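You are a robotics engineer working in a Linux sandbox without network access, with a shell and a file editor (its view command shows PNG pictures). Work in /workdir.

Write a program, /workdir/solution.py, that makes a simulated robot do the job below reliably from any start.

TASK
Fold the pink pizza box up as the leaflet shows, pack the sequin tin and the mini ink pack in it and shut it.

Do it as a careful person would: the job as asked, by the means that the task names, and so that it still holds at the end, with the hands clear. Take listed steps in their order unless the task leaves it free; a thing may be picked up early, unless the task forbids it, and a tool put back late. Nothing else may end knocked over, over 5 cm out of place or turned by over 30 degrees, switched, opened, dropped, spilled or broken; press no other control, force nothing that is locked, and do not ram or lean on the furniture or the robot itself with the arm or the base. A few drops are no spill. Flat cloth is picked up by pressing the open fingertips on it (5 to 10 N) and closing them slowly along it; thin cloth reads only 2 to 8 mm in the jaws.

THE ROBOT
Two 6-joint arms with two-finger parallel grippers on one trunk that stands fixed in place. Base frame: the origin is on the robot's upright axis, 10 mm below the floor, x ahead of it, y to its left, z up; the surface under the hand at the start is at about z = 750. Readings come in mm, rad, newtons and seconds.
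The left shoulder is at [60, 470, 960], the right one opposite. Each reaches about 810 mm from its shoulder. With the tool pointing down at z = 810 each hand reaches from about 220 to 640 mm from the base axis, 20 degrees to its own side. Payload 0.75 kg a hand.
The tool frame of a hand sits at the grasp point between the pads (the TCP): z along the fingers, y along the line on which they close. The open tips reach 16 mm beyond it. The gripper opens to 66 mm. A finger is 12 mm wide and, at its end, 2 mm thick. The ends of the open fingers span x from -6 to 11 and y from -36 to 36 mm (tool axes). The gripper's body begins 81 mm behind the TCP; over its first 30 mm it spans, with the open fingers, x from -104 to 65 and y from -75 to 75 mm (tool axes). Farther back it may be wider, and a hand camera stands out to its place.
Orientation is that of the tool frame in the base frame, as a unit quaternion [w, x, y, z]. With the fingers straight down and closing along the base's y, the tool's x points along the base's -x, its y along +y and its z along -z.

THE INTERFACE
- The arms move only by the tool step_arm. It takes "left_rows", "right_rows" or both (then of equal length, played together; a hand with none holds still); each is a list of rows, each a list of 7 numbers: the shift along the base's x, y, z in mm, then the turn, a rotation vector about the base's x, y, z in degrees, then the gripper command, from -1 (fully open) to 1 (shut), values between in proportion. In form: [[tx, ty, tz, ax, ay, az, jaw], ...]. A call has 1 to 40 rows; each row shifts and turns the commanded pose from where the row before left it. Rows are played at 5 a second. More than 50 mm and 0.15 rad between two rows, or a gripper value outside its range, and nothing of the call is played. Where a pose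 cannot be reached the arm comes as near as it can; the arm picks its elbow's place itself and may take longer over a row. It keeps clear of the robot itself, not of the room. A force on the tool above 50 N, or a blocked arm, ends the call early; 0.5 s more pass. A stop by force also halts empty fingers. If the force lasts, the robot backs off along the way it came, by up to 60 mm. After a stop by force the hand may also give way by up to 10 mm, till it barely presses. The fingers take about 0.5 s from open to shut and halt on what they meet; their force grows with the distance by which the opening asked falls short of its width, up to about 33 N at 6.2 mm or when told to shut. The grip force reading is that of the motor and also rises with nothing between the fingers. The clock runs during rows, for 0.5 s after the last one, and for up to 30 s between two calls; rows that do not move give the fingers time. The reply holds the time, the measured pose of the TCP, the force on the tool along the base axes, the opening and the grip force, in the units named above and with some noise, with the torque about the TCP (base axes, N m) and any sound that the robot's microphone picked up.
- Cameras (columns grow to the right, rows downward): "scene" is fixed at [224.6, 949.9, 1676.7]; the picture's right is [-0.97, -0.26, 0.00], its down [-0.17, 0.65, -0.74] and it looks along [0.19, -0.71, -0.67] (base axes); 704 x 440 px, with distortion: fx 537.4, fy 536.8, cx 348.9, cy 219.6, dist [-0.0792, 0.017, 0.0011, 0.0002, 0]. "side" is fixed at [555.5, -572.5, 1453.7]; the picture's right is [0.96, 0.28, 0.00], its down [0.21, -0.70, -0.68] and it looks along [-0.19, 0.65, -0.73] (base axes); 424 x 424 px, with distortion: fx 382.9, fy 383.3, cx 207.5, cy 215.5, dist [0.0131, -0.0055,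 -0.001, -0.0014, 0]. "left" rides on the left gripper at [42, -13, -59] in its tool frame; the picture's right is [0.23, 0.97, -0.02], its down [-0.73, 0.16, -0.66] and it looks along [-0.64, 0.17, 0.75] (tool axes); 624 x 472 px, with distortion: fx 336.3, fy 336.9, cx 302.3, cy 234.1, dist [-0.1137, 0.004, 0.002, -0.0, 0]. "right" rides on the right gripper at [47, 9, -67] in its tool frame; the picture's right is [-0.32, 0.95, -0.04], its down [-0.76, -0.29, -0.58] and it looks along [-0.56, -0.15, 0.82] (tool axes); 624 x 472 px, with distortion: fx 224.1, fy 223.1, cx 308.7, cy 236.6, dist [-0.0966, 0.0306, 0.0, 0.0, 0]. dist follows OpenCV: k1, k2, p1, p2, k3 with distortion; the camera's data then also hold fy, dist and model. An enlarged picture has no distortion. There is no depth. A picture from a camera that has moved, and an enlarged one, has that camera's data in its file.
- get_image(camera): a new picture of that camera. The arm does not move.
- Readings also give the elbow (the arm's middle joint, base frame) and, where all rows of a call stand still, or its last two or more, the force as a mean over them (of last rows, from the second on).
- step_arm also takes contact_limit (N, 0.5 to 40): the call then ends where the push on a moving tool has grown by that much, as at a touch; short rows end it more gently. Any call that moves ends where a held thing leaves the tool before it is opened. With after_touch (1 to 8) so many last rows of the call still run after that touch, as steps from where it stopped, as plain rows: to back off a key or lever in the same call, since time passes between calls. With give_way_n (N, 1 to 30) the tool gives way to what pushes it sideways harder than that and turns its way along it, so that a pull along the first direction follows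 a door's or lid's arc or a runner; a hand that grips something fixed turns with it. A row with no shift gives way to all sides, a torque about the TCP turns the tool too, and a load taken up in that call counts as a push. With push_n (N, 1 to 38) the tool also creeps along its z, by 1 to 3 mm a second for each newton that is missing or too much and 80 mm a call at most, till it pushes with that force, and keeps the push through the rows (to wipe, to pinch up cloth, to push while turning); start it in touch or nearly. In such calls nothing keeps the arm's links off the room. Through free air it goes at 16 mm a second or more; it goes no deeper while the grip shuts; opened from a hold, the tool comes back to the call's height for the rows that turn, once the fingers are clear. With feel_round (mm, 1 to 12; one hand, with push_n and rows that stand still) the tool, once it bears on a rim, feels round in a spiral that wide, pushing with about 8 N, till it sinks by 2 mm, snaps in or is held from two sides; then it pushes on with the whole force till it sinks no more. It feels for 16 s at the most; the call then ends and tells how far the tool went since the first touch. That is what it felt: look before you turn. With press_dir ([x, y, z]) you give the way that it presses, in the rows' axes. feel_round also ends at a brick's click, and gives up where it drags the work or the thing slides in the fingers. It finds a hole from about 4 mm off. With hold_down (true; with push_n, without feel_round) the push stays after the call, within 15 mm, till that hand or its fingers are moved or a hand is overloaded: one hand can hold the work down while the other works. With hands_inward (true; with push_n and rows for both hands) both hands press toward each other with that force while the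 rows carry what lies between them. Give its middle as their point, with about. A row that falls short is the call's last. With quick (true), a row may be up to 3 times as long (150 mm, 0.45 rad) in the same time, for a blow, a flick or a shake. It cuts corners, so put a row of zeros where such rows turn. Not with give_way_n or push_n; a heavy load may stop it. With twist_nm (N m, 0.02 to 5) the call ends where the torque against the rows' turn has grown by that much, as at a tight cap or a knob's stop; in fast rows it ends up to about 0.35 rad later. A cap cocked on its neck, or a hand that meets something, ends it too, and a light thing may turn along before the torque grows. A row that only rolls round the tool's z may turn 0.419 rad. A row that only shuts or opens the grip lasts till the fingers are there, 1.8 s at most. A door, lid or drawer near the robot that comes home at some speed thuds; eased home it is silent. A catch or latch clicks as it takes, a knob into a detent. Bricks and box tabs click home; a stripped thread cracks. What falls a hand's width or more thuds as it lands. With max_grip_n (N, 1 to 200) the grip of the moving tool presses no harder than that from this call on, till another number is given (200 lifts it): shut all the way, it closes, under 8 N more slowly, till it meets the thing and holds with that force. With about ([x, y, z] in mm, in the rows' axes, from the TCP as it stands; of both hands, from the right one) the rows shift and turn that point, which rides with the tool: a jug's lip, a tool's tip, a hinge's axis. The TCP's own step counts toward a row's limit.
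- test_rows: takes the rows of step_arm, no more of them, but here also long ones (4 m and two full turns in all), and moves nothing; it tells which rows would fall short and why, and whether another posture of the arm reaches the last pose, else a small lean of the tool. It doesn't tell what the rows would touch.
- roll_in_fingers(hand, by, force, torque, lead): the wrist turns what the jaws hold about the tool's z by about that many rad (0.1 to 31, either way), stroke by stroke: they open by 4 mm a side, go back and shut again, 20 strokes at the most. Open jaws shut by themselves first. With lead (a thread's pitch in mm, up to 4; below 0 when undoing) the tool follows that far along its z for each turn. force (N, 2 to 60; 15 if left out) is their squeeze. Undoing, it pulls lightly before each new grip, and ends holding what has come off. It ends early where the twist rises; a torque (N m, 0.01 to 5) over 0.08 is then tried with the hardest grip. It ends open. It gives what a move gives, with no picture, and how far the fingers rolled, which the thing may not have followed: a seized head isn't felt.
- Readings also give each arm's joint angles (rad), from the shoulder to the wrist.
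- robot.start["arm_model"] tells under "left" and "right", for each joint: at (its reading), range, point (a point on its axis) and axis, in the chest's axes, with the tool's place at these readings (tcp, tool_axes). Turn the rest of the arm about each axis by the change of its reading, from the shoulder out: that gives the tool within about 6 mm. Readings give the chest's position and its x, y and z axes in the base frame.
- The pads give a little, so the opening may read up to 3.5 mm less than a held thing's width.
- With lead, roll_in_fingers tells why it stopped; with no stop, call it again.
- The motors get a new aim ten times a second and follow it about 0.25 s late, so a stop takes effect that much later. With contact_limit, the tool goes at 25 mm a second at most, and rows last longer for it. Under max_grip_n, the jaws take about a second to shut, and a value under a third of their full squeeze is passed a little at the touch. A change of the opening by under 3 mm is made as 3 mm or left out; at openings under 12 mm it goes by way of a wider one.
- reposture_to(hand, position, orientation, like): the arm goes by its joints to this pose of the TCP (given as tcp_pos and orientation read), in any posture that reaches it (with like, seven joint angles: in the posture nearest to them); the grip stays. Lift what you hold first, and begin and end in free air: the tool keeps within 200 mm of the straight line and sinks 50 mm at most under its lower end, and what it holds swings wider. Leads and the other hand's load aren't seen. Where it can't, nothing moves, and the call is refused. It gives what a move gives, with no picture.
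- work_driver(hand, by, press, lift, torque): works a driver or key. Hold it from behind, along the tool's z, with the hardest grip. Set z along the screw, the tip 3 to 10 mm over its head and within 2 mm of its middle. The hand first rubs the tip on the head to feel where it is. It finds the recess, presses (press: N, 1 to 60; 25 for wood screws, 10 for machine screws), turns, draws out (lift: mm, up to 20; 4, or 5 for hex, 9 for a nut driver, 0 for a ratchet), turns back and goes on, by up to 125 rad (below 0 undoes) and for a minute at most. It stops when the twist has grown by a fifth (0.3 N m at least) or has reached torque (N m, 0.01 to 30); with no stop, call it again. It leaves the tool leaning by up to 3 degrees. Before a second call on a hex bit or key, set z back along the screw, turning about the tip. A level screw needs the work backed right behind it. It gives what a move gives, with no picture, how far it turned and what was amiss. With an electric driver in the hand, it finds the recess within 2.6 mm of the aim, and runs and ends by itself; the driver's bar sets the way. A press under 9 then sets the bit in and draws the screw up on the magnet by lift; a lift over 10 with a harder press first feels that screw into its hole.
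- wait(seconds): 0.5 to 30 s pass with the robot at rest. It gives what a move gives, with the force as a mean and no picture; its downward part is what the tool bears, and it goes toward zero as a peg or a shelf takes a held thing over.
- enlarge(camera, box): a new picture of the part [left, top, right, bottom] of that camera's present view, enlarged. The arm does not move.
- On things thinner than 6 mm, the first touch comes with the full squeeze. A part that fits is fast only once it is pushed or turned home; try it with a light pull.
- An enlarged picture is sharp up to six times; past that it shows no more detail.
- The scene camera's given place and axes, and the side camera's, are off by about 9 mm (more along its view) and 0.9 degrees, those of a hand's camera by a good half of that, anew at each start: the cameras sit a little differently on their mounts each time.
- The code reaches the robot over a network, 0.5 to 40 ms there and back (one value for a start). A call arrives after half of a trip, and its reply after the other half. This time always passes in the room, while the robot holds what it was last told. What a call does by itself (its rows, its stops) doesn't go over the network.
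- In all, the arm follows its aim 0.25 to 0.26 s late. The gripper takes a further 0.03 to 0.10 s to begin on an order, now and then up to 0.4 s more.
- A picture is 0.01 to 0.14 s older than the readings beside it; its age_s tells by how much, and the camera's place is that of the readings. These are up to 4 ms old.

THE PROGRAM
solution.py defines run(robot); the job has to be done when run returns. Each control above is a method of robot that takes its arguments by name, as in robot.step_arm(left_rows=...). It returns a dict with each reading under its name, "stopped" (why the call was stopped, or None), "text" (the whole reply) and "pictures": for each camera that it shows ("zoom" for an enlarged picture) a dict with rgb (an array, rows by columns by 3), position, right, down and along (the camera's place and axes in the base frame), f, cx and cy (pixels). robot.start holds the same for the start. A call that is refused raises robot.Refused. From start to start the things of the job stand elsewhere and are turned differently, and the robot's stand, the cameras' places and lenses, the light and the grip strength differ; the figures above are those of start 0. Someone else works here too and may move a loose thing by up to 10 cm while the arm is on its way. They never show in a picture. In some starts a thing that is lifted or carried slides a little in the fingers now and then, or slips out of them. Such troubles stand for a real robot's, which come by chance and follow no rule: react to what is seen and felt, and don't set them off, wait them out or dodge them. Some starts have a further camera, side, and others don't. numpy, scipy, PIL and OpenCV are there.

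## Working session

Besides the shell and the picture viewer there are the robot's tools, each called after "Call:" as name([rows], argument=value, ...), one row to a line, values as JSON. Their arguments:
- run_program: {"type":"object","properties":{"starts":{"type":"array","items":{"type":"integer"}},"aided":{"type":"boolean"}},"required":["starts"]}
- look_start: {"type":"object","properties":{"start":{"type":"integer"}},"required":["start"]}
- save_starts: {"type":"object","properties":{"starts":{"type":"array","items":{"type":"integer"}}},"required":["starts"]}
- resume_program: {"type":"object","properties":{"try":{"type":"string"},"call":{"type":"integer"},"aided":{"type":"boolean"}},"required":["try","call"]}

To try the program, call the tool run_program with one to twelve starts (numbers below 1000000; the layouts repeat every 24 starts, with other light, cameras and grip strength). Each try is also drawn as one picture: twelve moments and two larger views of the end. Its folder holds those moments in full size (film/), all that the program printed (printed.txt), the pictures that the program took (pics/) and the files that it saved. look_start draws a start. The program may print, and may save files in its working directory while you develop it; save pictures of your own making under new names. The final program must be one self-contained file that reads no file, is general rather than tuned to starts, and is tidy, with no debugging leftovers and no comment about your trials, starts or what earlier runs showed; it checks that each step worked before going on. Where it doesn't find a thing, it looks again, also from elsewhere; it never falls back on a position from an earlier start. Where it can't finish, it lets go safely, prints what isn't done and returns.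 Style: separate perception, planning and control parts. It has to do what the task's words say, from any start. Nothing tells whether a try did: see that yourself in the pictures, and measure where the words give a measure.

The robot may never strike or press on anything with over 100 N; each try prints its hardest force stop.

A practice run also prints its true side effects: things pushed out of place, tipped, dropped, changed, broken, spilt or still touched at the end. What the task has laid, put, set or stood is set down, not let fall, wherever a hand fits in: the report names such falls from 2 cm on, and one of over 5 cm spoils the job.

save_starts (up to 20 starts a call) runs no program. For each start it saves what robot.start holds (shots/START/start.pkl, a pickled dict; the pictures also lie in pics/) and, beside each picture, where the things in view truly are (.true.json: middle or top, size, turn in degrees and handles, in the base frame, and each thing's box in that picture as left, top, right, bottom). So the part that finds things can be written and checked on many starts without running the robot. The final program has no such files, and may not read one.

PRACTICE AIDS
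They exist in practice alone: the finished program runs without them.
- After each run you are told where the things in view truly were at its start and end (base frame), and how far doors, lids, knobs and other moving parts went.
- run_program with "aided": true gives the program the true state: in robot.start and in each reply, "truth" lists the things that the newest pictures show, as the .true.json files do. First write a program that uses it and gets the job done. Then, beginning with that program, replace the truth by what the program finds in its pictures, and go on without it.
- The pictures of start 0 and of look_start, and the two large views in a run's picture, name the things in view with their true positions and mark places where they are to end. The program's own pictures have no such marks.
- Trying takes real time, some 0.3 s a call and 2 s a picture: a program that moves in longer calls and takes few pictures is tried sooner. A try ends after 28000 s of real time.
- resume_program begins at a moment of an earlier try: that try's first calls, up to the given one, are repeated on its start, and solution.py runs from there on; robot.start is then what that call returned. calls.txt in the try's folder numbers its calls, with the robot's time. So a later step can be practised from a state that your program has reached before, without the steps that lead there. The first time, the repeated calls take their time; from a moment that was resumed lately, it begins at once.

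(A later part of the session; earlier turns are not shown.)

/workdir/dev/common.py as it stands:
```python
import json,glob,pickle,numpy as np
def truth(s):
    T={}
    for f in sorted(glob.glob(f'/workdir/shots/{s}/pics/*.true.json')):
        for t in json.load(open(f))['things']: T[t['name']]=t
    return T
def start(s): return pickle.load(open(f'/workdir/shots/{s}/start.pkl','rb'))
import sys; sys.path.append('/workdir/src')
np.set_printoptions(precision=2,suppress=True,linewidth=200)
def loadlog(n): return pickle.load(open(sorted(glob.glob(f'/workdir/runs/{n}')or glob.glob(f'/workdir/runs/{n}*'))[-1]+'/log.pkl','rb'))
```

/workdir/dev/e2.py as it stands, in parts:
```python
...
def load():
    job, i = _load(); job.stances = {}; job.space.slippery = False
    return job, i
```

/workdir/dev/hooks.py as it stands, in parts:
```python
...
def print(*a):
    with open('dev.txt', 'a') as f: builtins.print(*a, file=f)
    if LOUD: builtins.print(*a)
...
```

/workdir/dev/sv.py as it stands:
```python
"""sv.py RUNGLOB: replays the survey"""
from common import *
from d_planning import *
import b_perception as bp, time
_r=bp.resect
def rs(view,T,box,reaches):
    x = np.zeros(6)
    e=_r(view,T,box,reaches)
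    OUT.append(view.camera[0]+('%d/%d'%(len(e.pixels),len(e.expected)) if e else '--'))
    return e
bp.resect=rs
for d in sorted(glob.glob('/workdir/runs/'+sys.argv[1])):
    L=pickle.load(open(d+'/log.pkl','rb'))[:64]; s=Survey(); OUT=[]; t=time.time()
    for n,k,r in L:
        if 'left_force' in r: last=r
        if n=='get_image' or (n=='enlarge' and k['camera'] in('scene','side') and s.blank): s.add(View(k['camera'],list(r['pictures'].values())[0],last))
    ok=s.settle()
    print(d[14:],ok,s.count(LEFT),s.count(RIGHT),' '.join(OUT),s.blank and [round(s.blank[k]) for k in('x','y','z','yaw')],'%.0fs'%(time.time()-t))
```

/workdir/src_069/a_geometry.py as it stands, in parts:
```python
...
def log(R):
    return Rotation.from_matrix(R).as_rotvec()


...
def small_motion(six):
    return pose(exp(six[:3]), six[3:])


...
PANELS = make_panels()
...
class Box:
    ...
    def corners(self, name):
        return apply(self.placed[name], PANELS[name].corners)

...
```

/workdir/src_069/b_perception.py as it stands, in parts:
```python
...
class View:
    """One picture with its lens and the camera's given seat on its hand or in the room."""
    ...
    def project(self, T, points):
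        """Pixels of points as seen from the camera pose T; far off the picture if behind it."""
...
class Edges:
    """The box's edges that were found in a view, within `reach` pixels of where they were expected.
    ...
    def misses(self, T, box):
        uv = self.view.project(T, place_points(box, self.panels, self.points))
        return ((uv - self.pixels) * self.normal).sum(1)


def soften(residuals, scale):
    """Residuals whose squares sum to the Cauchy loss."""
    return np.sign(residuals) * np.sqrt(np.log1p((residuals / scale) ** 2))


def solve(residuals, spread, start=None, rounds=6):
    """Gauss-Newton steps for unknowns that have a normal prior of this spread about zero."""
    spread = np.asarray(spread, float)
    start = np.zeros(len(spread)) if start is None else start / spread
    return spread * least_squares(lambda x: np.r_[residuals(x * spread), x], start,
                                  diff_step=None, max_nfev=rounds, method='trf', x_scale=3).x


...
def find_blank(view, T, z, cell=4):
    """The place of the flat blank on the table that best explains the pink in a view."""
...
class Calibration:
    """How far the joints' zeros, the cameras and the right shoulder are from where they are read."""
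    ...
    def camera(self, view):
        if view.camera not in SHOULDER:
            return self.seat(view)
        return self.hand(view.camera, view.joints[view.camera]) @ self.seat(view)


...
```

```bash
cd /workdir; sed -n '1,/^class Table/p' src/b_perception.py
```

```text
from a_geometry import *
# ======================================================================================
# Perception
# ======================================================================================

TABLE_GUESS = 742
PLACE_SPREADS = {'x': 15, 'y': 15, 'yaw': 6}
BOARD_HEIGHT, TUB_HEIGHT, LEAFLET_SLOPE = 8, 95, 0.55


def sample(image, uv):
    uv = np.asarray(uv, np.float32)
    return cv2.remap(image, uv[..., 0], uv[..., 1], cv2.INTER_LINEAR, borderMode=cv2.BORDER_REPLICATE)


def pinkness(red, green, blue):
    """High on the card, low on the table. Where red is burnt out, short of white, it is judged by the blue."""
    burnt = np.clip((red - 244) / 8, 0, 1) * np.clip((251 - green) / 6, 0, 1)
    red = red + burnt * np.maximum(0, 1.3 * blue - red)
    return 0.45 * np.log(red + 8) + 0.55 * np.log(blue + 8) - np.log(green + 8)


class View:
    """One picture with its lens and the camera's given seat on its hand or in the room."""

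    def __init__(self, camera, picture, reading):
        self.camera, self.rgb = camera, picture['rgb']
        U, _, V = np.linalg.svd(np.array([picture['right'], picture['down'], picture['along']], float).T)
        self.seat = pose(U @ V, picture['position'])
        self.joints = {hand: read_joints(reading, hand) for hand in SHOULDER}
        self.widths = {hand: reading[hand + '_grip_width'] for hand in SHOULDER}
        if camera in SHOULDER:
            self.seat = inv(read_tcp(reading, camera) @ TCP_TO_TIP) @ self.seat
        self.focal = np.array([picture['f'], picture.get('fy', picture['f'])], float)
        self.centre = np.array([picture['cx'], picture['cy']], float)
        self.dist = np.array(picture.get('dist', np.zeros(5)), float)
        self.size = np.array(self.rgb.shape[1::-1])
        smooth = cv2.GaussianBlur(self.rgb.astype(np.float32), (0, 0), 0.7)
        self.logs = np.log(smooth + 8)
        self.pink = pinkness(*smooth.transpose(2, 0, 1))
        self.light = self.logs.mean(2)
        dark = (smooth.max(2) < 62).astype(np.uint8)
        self.robot = cv2.dilate(cv2.erode(dark, np.ones((7, 7))), np.ones((11, 11)))

    def project(self, T, points):
        """Pixels of points as seen from the camera pose T; far off the picture if behind it."""
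        C = (np.asarray(points, float) - T[:3, 3]) @ T[:3, :3]
        k1, k2, p1, p2, k3 = self.dist
        depth = np.maximum(C[..., 2], 1e-2)
        x, y = C[..., 0] / depth, C[..., 1] / depth
        r2 = np.minimum(x * x + y * y, 2.6)
        k = 1 + r2 * (k1 + r2 * (k2 + r2 * k3))
        a, b = np.clip(x, -2, 2), np.clip(y, -2, 2)
        u = x * k + 2 * p1 * a * b + p2 * (r2 + 2 * a * a)
        v = y * k + 2 * p2 * a * b + p1 * (r2 + 2 * b * b)
        return np.clip(np.stack([u, v], -1) * self.focal + self.centre, -2e4, 2e4)

    def rays(self, T, uv):
        K = np.array([[self.focal[0], 0, self.centre[0]], [0, self.focal[1], self.centre[1]], [0, 0, 1]])
        xy = cv2.undistortPoints(np.asarray(uv, float).reshape(-1, 1, 2), K, self.dist).reshape(-1, 2)
        return np.c_[xy, np.ones(len(xy))] @ T[:3, :3].T

    def shows(self, uv):
        """Whether pixels are in the picture and not taken by the robot's dark body."""
        inside = np.all((uv > 2) & (uv < self.size - 3), -1)
        at = np.clip(np.round(uv).astype(int), 0, self.size - 1)
        return inside & (self.robot[at[..., 1], at[..., 0]] == 0)


def edge_samples(step=4):
    """Points along the cuts and creases of the flat blank."""
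    rows = []
    for number, name in enumerate(HINGES, 1):
        panel = PANELS[name]
        for i in (0, *panel.cut):
            n = int(np.linalg.norm(panel.edges[i]) / step)
            for t in (np.arange(n) + 0.5) / max(n, 1):
                point = panel.corners[i] + t * panel.edges[i]
                if name == 'inner wall' and i == 2 and 28 < abs(point[0]) < 62:
                    point = point + 2 * panel.normals[i]
                rows.append((number, point, unit(panel.edges[i]), panel.normals[i], i == 0))
    return [np.array(column) for column in zip(*rows)]


EDGE_PANEL, EDGE_POINT, EDGE_ALONG, EDGE_OUT, EDGE_IS_CREASE = edge_samples()


def place_points(box, panels, points):
    T = np.array([box.placed[name] for name in PANELS])[panels]
    return np.einsum('nij,nj->ni', T[:, :3, :3], points) + T[:, :3, 3]


def first_hits(box, eye, points):
    """For rays from the eye through the points: how far along (1 at the point) each meets each panel."""
    hits = np.full((len(PANELS), len(points)), np.inf)
    for number, (name, panel) in enumerate(PANELS.items()):
        T = inv(box.placed[name])
        start, rays = apply(T, eye), (points - eye) @ T[:3, :3].T
        t = -start[2] / np.where(np.abs(rays[:, 2]) < 1e-9, 1e-9, rays[:, 2])
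        met = start + rays * t[:, None]
        inside = np.all(met @ panel.normals.T <= (panel.corners * panel.normals).sum(1), 1) & (t > 0)
        hits[number, inside] = t[inside]
    return hits


class Edges:
    """The box's edges that were found in a view, within `reach` pixels of where they were expected.

    The outline shows as a drop in pinkness, an edge in front of other card as a step in brightness.
    """

    def __init__(self, view, T, box, reach, without=()):
        self.view = view
        eye = T[:3, 3]
        absent = np.isin(list(PANELS), list(without))
        facing = np.array([np.sign(apply(inv(box.placed[name]), eye)[2]) for name in PANELS])
        faces = np.array([box.placed[name][:3, 2] for name in PANELS]) * facing[:, None]
        points = EDGE_POINT + np.outer(facing[EDGE_PANEL], Z) * CARD / 2
        placed = place_points(box, EDGE_PANEL, points)
        uv = view.project(T, placed)
        along = unit(view.project(T, place_points(box, EDGE_PANEL, points + EDGE_ALONG)) - uv)
        normal = along[:, ::-1] * [1, -1]
        outward = ((view.project(T, place_points(box, EDGE_PANEL, points + EDGE_OUT)) - uv) * normal).sum(1)
        normal *= np.sign(outward)[:, None]
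        window = int(np.clip(reach / 2, 3, 8))
        hits = first_hits(box, eye, placed)
        beyond = first_hits(box, eye, eye + view.rays(T, np.clip(uv + normal * (window + 1), -50, view.size + 50)))
        hits[absent] = beyond[absent] = hits[EDGE_PANEL, np.arange(len(placed))] = np.inf
        outline = np.isinf(beyond.min(0))
        distinct = outline | ((faces[EDGE_PANEL] * faces[beyond.argmin(0)]).sum(1) < cos(30))
        edge_on = (faces[EDGE_PANEL] * unit(eye - placed)).sum(1) < 0.12
        keep = (hits.min(0) > 0.997) & view.shows(uv) & distinct & ~absent[EDGE_PANEL] & ~(edge_on & EDGE_IS_CREASE)
        uv, normal, self.expected = uv[keep], normal[keep], EDGE_PANEL[keep]
        offset, self.strength = self.search(view, uv, normal, outline[keep], reach, window)
        found = self.strength > 1
        self.panels, self.points, self.outline = self.expected[found], points[keep][found], outline[keep][found]
        self.normal, self.pixels = normal[found], (uv + normal * offset[:, None])[found]

    @staticmethod
    def search(view, uv, normal, outline, reach, window):
        if not len(uv):
            return np.zeros(0), np.zeros(0)
        steps = np.arange(-reach - window - 1, reach + window + 1.1, 0.5)
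        line = uv[:, None] + normal[:, None] * steps[:, None]
        k = 2 * window
        kernel = np.r_[np.ones(k), 0, -np.ones(k)].astype(np.float32)[None] / k
        drop = np.where(outline[:, None], cv2.filter2D(sample(view.pink, line), -1, kernel) / 0.06,
                        np.abs(cv2.filter2D(sample(view.light, line), -1, kernel)) / 0.1)
        clear = cv2.erode(view.shows(line).astype(np.uint8), np.ones((1, 2 * k + 1)))
        drop, steps = (drop * clear)[:, k:-k], steps[k:-k]
        best = drop[:, 2:-2].argmax(1) + 2
        a, b, c = (drop[np.arange(len(uv)), best + i] for i in (-2, 0, 2))
        offset = steps[best] + np.clip(0.5 * (a - c) / np.minimum(a - 2 * b + c, -1e-6), -1, 1)
        return offset, np.where(b >= np.maximum(a, c), b, 0)

    def misses(self, T, box):
        uv = self.view.project(T, place_points(box, self.panels, self.points))
        return ((uv - self.pixels) * self.normal).sum(1)


def soften(residuals, scale):
    """Residuals whose squares sum to the Cauchy loss."""
    return np.sign(residuals) * np.sqrt(np.log1p((residuals / scale) ** 2))


def solve(residuals, spread, start=None, rounds=6):
    """Gauss-Newton steps for unknowns that have a normal prior of this spread about zero."""
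    spread = np.asarray(spread, float)
    start = np.zeros(len(spread)) if start is None else start / spread
    return spread * least_squares(lambda x: np.r_[residuals(x * spread), x], start,
                                  diff_step=None, max_nfev=rounds, method='trf', x_scale=3).x


def descend(cost, start):
    simplex = start + 3 * np.eye(len(start) + 1, len(start), -1)
    return minimize(cost, start, method='Nelder-Mead', options={'initial_simplex': simplex, 'xatol': 0.05})


def table_grid(z, cell):
    x, y = np.meshgrid(np.arange(0, 860, cell), np.arange(-620, 800, cell), indexing='ij')
    return np.stack([x, y, np.full(x.shape, z)], -1).astype(float)


def find_blank(view, T, z, cell=4):
    """The place of the flat blank on the table that best explains the pink in a view."""
    grid = table_grid(z, cell)
    uv = view.project(T, grid)
    seen, pink = view.shows(uv).astype(np.float32), sample(view.pink, uv)
    size, best = 2 * int(330 / cell) + 1, (-np.inf, None)
    for yaw in range(-180, 180, 6):
        blank, shape = Box({'x': 0, 'y': 0, 'z': 0, 'yaw': yaw}), np.zeros((size, size), np.float32)
        for name in PANELS:
            cv2.fillConvexPoly(shape, np.round(blank.corners(name)[:, 1::-1] / cell + size // 2).astype(np.int32), 1)
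        ring = cv2.dilate(shape, cv2.getStructuringElement(cv2.MORPH_ELLIPSE, (17, 17))) - shape
        (n_in, s_in), (n_out, s_out) = ([correlate(image, mask) for image in (seen, pink * seen)]
                                        for mask in (shape, ring))
        n_in, n_out = np.maximum(n_in, 1), np.maximum(n_out, 1)
        score = (s_in / n_in - s_out / n_out) * np.sqrt(n_in * n_out / (n_in + n_out))
        if score.max() > best[0]:
            x, y, _ = grid.reshape(-1, 3)[score.argmax()]
            best = score.max(), Box({'x': x, 'y': y, 'z': z, 'yaw': yaw})
    return best[1]


def resect(view, T, box, reaches):
    """Moves the camera till the box's edges fit. Gives them, or None if too few of them fit."""
    x = np.zeros(6)
    for reach in reaches:
        edges = Edges(view, T @ small_motion(x), box, reach)
        if len(edges.pixels) < 30:
            return None
        x = solve(lambda x: soften(edges.misses(T @ small_motion(x), box), max(0.7, reach / 6)),
                  [0.06] * 3 + [15] * 3, x, 15)
    good = np.abs(edges.misses(T @ small_motion(x), box)) < 1.5
    return edges if good.sum() > max(40, 0.6 * len(edges.expected)) else None


class Calibration:
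    """How far the joints' zeros, the cameras and the right shoulder are from where they are read."""

    def __init__(self, errors=None):
        self.errors = errors or {}

    def zero_error(self, hand):
        return self.errors.get(hand + ' joints', np.zeros(6))

    def footing(self, hand):
        return small_motion(self.errors.get(hand + ' shoulder', np.zeros(6)))

    def hand(self, hand, joints):
        return self.footing(hand) @ forward(hand, joints + self.zero_error(hand))

    def seat(self, view):
        error = self.errors.get(view.camera, np.zeros(6))
        return pose(exp(error[:3]) @ view.seat[:3, :3], view.seat[:3, 3] + error[3:])

    def camera(self, view):
        if view.camera not in SHOULDER:
            return self.seat(view)
        return self.hand(view.camera, view.joints[view.camera]) @ self.seat(view)


def calibrate(all_edges, blank):
    """Finds the calibration and the blank's place with which all views of the blank agree."""
    spreads = {}
    for camera in sorted({edges.view.camera for edges in all_edges}):
        spreads[camera] = [0.01] * 3 + [8] * 3
        if camera in SHOULDER:
            spreads[camera + ' joints'] = [0.01] * 3 + [0.04] * 3
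        if camera == RIGHT:
            spreads[camera + ' shoulder'] = [0.002] * 3 + [6] * 3

    def unpack(x):
        moved = blank.but({key: blank[key] + d for key, d in zip(('x', 'y', 'z', 'yaw'), x)})
        return Calibration(dict(zip(spreads, x[4:].reshape(-1, 6)))), moved

    def residuals(x, scale):
        calibration, box = unpack(x)
        return np.concatenate([0.5 * soften(edges.misses(calibration.camera(edges.view), box), scale)
                               for edges in all_edges])

    x, spread = None, np.r_[60, 60, 15, 10, np.concatenate(list(spreads.values()))]
    for scale in (20, 4, 1):
        x = solve(lambda x: residuals(x, scale), spread, x, 12)
    return unpack(x)


class Survey:
    """Collects views of the flat blank, which serves as the calibration target."""

    def __init__(self):
        self.calibration, self.blank, self.found = Calibration(), None, []

    def count(self, camera):
        return sum(edges.view.camera == camera for edges in self.found)

    def add(self, view):
        T, known = self.calibration.camera(view), self.count(view.camera)
        on_hand = view.camera in SHOULDER
        blank = find_blank(view, T, TABLE_GUESS) if on_hand and not known else self.blank
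        edges = resect(view, T, blank, (40, 24, 12, 6, 3) if on_hand else (70, 40, 20, 10, 5, 3))
        if edges:
            self.found.append(edges)
            self.blank = self.blank or blank
            if on_hand and known in (0, 2):
                self.adjust()

    def adjust(self):
        self.calibration, self.blank = calibrate(self.found, self.blank)

    def settle(self):
        """Adjusts to all views and drops those that disagree. Tells whether enough are left."""
        for _ in range(2 if self.found else 0):
            self.adjust()
            self.found = [edges for edges in self.found if np.median(np.abs(
                edges.misses(self.calibration.camera(edges.view), self.blank))) < 1.5] or self.found[:1]
        return min(self.count(LEFT), self.count(RIGHT)) >= 7

    def pink_levels(self):
        """For each camera, the pinkness midway between the card's and the table's."""
        levels = {}
        for edges in self.found:
            across = edges.pixels + 4 * np.multiply.outer([1, -1], edges.normal)
            levels.setdefault(edges.view.camera, []).extend(sample(edges.view.pink, across).mean(0))
        return {camera: np.median(values) for camera, values in levels.items()}


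def stamp(reach, cell, yaw):
    """The cells of a square kernel, in the frame of a thing that is turned by `yaw`."""
    steps = np.arange(-int(reach / cell), int(reach / cell) + 1) * cell
    x, y = np.meshgrid(steps, steps, indexing='ij')
    return apply(turn(Z, -yaw), np.stack([x, y, 0 * x], -1))


def correlate(image, kernel):
    return cv2.filter2D(image.astype(np.float32), -1, kernel.astype(np.float32), borderType=cv2.BORDER_CONSTANT)


class Table:
```

```bash
cd /workdir/dev; python3 sv.py '069*'; cat pics.py; sed -n 1,12p ../runs/069_start32/calls.txt | cut -c1-120; python3 pics.py 5 320 069_start32:0-58
```

```text
069_start10 True 9 9 l226/232 l239/253 l251/254 l176/179 l224/226 l212/218 l209/209 l219/220 l239/247 r224/247 r252/258 r224/227 r259/264 r264/276 r241/258 r215/231 r209/210 r264/268 s194/270 s282/343 [311, 177, 736, -5] 11s
069_start121 True 9 9 l242/243 l255/263 l240/243 l191/195 l207/217 l204/213 l247/256 l205/207 l250/259 r217/227 r269/280 r292/306 r270/296 r230/243 r198/207 r223/232 r276/279 r265/288 s284/310 s305/322 [383, 234, 746, 30] 11s
069_start21 True 9 8 l267/273 l288/298 l277/285 l215/219 l225/228 l220/237 l267/269 l233/236 l268/275 r233/238 r252/304 r295/299 r-- r230/290 r270/309 r268/270 r254/312 r322/326 s188/225 s334/341 [396, 159, 744, 7] 10s
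069_start24 True 9 9 l283/299 l230/239 l292/298 l243/257 l218/229 l180/227 l264/267 l225/229 l273/285 r244/259 r287/303 r273/282 r300/302 r294/298 r276/310 r261/271 r280/286 r289/293 s314/332 s239/282 [421, 106, 750, -2] 11s
069_start28 True 9 9 l226/227 l282/284 l274/281 l200/203 l209/212 l211/211 l271/273 l218/218 l270/271 r248/250 r280/284 r280/281 r278/282 r278/281 r244/244 r274/274 r286/288 r258/266 s221/223 s311/313 [417, 55, 748, 17] 12s
069_start3 True 9 7 l191/218 l130/138 l189/189 l138/140 l158/159 l163/166 l167/174 l134/142 l181/182 r-- r190/193 r241/270 r229/234 r217/270 r187/234 r-- r123/148 r264/322 s218/221 s233/344 [258, 261, 745, -8] 12s
069_start30 True 9 9 l210/230 l216/243 l210/216 l184/188 l186/188 l168/189 l217/221 l191/193 l212/220 r192/271 r259/273 r255/270 r223/279 r238/262 r218/273 r231/253 r249/299 r289/331 s-- s175/230 [362, 157, 741, 52] 10s
069_start31 True 9 9 l240/241 l275/277 l274/280 l203/206 l258/260 l212/212 l268/269 l207/210 l257/259 r279/281 r279/279 r220/221 r314/316 r235/235 r279/279 r294/296 r260/263 r303/306 s-- s227/267 [365, 49, 740, -3] 10s
069_start32 False 0 2 l-- l-- l-- l-- l-- l-- l-- l-- l-- r-- r-- r-- r-- r-- r301/302 r-- r199/271 r-- s313/327 s336/340 [480, 102, 755, -20] 17s
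069_start33 True 9 9 l269/273 l232/238 l274/285 l230/235 l214/230 l220/246 l226/226 l258/258 l301/301 r240/246 r248/249 r279/289 r288/298 r284/288 r234/238 r296/298 r273/280 r280/291 s294/297 s101/145 [474, 148, 735, 30] 11s
069_start47 True 9 9 l256/273 l259/267 l258/264 l194/204 l224/229 l191/216 l235/256 l208/231 l228/256 r181/231 r220/278 r235/248 r232/268 r180/263 r256/285 r148/170 r180/218 r139/231 s192/272 s215/334 [366, 178, 732, -6] 11s
069_start98 True 9 9 l273/308 l189/223 l223/251 l237/244 l229/236 l188/217 l224/230 l202/252 l205/255 r204/263 r247/310 r215/238 r255/298 r185/243 r259/302 r216/271 r248/297 r241/289 s262/271 s339/340 [448, 299, 746, 127] 12s
"""pics.py cols width RUN:a-b ... : pictures of these calls -> dev/a.png"""
import sys,pickle,glob,cv2,numpy as np
c,w=int(sys.argv[1]),int(sys.argv[2]);h=w*3//4;ims=[]
for arg in sys.argv[3:]:
    run,*rgs=arg.split(':'); d=glob.glob(f'/workdir/runs/{run}')[0]
    log=pickle.load(open(d+'/log.pkl','rb'))
    import re; m=re.search(r"^RESUME ?= ?.*start%s', ?(\d+)\)"%d.split("start")[-1],open(d+'/solution.py').read(),re.M); n0=int(m.group(1)) if m else 0
    for rg in rgs:
        a,b=(list(map(int,rg.split('-')))*2)[:2]
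        for i in range(a,b+1):
            n,k,r=log[i-n0]
            if n not in('enlarge','get_image'): continue
            im=list(r['pictures'].values())[0]['rgb'][:,:,::-1]
            s=min(w/im.shape[1],h/im.shape[0]); im=cv2.resize(im,None,fx=s,fy=s,interpolation=cv2.INTER_AREA)[:h,:w]
            o=np.zeros((h,w,3),np.uint8);o[:im.shape[0],:im.shape[1]]=im; cv2.putText(o,f"{run} {i} {k['camera']}",(3,14),0,.5,(0,255,255));ims.append(o)
    del log
while len(ims)%c: ims.append(ims[0]*0)
cv2.imwrite('/workdir/dev/a.png',np.vstack([np.hstack(ims[i:i+c]) for i in range(0,len(ims),c)]))
1 0.9 s reposture_to
2 4.5 s step_arm
3 5.2 s reposture_to
4 9.0 s step_arm
5 13.1 s step_arm
6 14.0 s step_arm
7 14.0 s get_image
8 17.4 s step_arm
9 18.3 s step_arm
10 18.3 s get_image
11 22.5 s step_arm
12 23.4 s step_arm
```

View /workdir/dev/a.png

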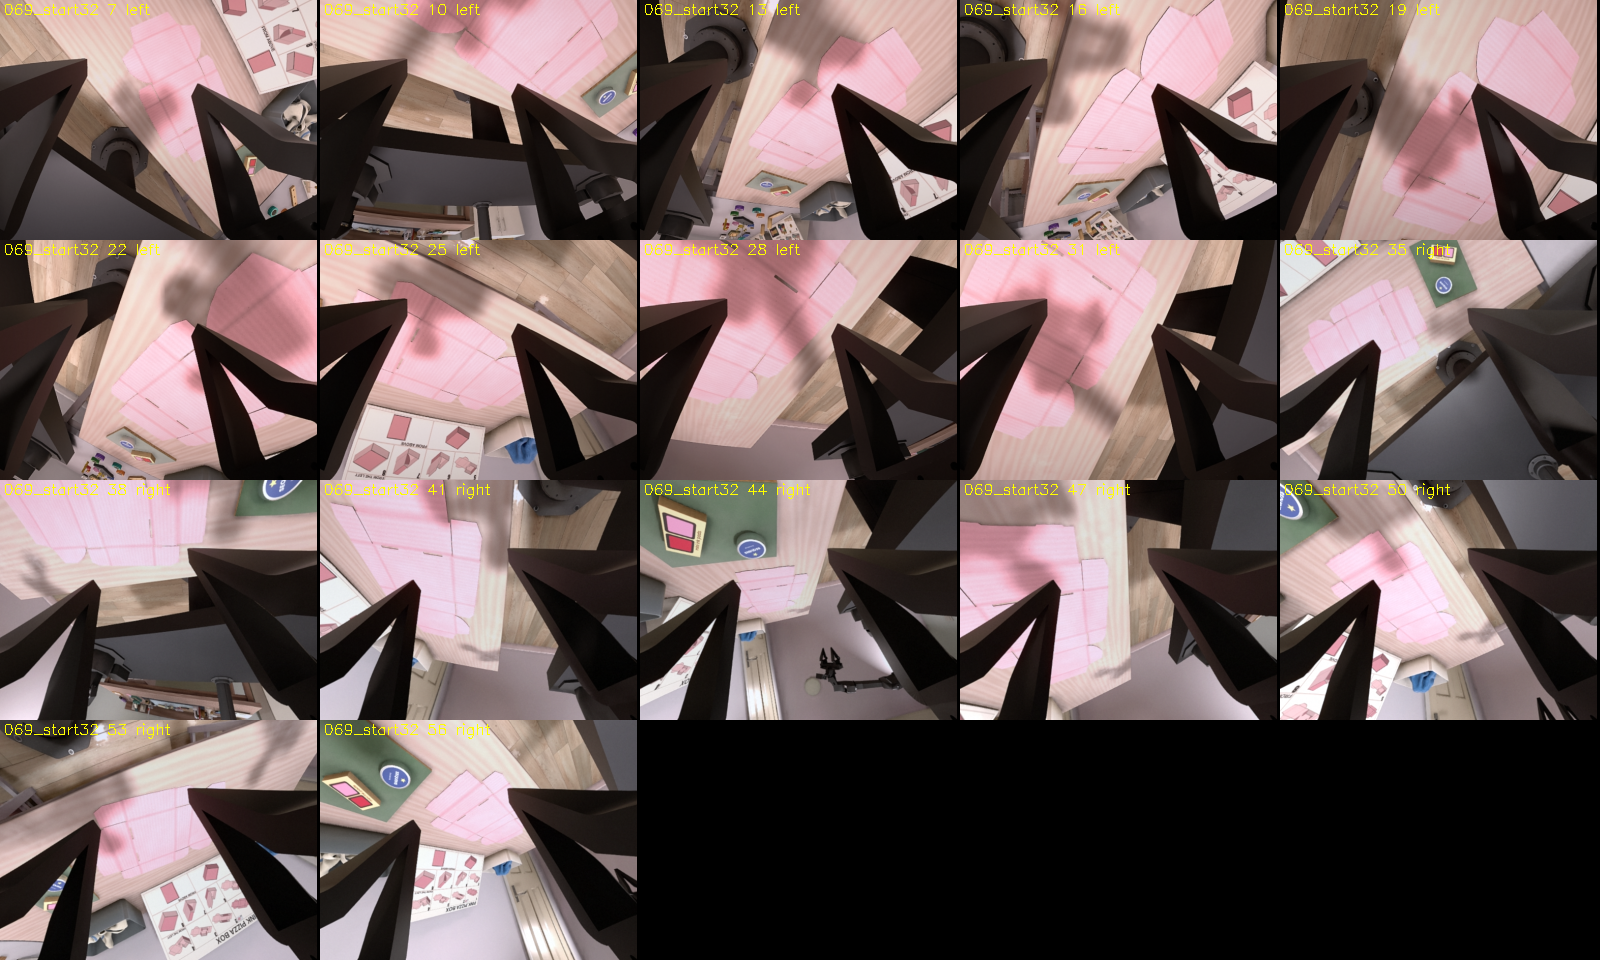

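```bash
cd /workdir/dev; cat > /tmp/t.py <<'EOF'
from common import *
from d_planning import *
L=pickle.load(open('/workdir/runs/069_start32/log.pkl','rb'))[:64]
ims=[]
for i,(n,k,r) in enumerate(L):
    if 'left_force' in r: last=r
    if n=='get_image':
        v=View(k['camera'],list(r['pictures'].values())[0],last); T=Calibration().camera(v)
        b=find_blank(v,T,742); 
        x=np.zeros(6); out=[]
        for reach in (40,24,12,6,3):
            e=Edges(v,T@small_motion(x),b,reach)
            if len(e.pixels)<30: break
            x=solve(lambda x: soften(e.misses(T@small_motion(x),b),max(.7,reach/6)),[.06]*3+[15]*3,x,15)
            out.append('%d/%d'%(len(e.pixels),len(e.expected)))
        print(i,k['camera'],[round(b[q]) for q in('x','y','yaw')],out,(np.abs(e.misses(T@small_motion(x),b))<1.5).sum() if len(e.pixels) else 0)
        if i in(7,13,25,35,41,53):
            g=np.clip((v.pink+.05)*900,0,255).astype(np.uint8); g=cv2.cvtColor(g,cv2.COLOR_GRAY2BGR); g[v.robot>0]=(60,0,0)
            for nme in PANELS: cv2.polylines(g,[v.project(T,b.corners(nme)).astype(np.int32)],True,(0,255,0))
            ims.append(cv2.resize(g,(468,354)))
cv2.imwrite('a.png',np.vstack([np.hstack(ims[:3]),np.hstack(ims[3:])]))
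EOF
PYTHONPATH=. python3 /tmp/t.py
```

```text
Traceback (most recent call last):
  File "/tmp/t.py", line 2, in <module>
    from d_planning import *
  File "/workdir/src/d_planning.py", line 1, in <module>
    from b_perception import *
  File "/workdir/src/b_perception.py", line 1, in <module>
    from a_geometry import *
  File "/workdir/src/a_geometry.py", line 9, in <module>
    import cv2
ModuleNotFoundError: No module named 'cv2'
```

View /workdir/dev/a.png

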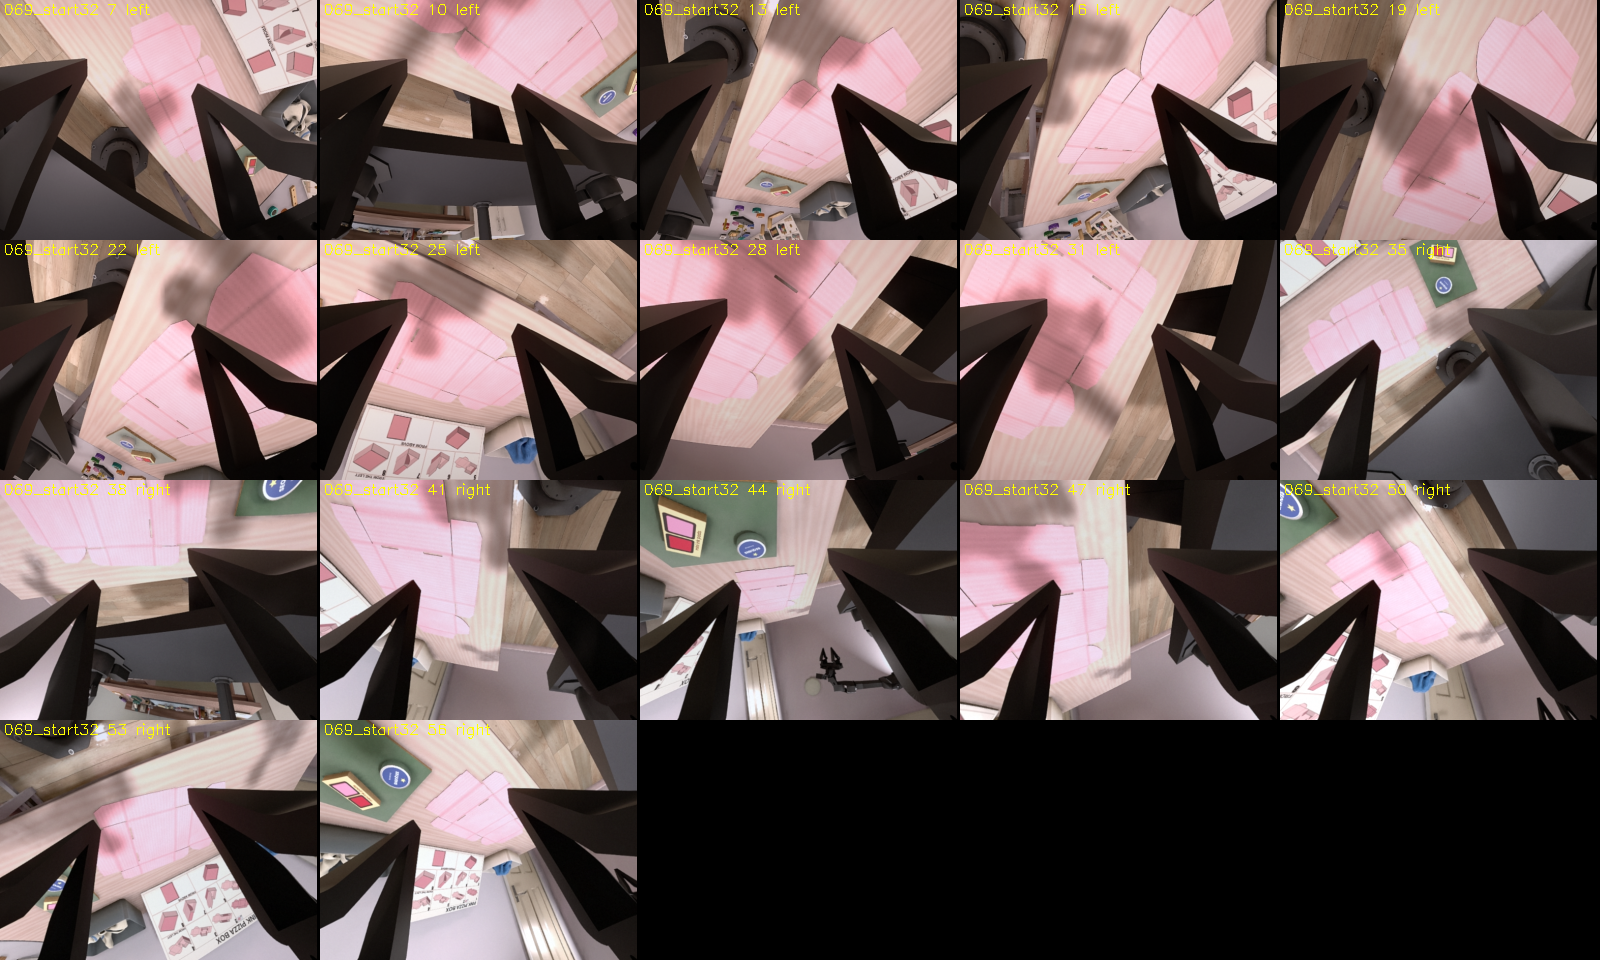

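```bash
cd /workdir/dev; cp /tmp/t.py t.py; python3 t.py
```

```text
7 left [472, 96, -24] ['213/278', '209/291', '192/294', '118/302', '117/301'] 117
10 left [464, 36, -6] ['126/186', '107/192', '83/195', '59/202', '50/203'] 42
13 left [452, 56, -156] ['144/268', '143/290', '106/297', '37/305'] 15
16 left [476, 80, -24] ['235/300', '208/293', '180/296', '130/294', '131/293'] 118
19 left [472, 80, -24] ['186/285', '189/286', '161/287', '90/293', '91/293'] 91
22 left [460, 56, -12] ['176/260', '150/252', '105/253', '76/256', '73/265'] 71
25 left [488, 104, -42] ['158/271', '145/261', '103/260', '42/267'] 17
28 left [488, 104, -18] ['112/187', '108/147', '97/146', '65/154', '66/154'] 66
31 left [492, 104, -18] ['137/188', '140/168', '130/170', '99/177', '100/177'] 100
35 right [504, 0, -126] ['122/254', '116/255', '79/302', '75/321', '71/318'] 61
38 right [488, 84, -24] ['136/184', '135/184', '127/183', '58/188', '58/188'] 57
41 right [496, 96, -24] ['139/258', '144/237', '125/243', '47/247', '46/247'] 46
44 right [488, 100, 156] ['198/271', '189/270', '175/267', '100/266', '100/270'] 76
47 right [488, 68, -24] ['173/213', '182/200', '166/203', '95/207', '92/207'] 92
50 right [496, 72, -24] ['285/291', '290/291', '293/294', '301/302', '301/302'] 298
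53 right [484, 76, -24] ['120/209', '127/217', '112/215', '50/226', '51/232'] 47
56 right [480, 48, -24] ['235/296', '250/273', '249/270', '198/273', '199/271'] 197
59 right [448, -8, -30] ['203/258', '191/259', '164/254', '92/255', '89/257'] 81
```

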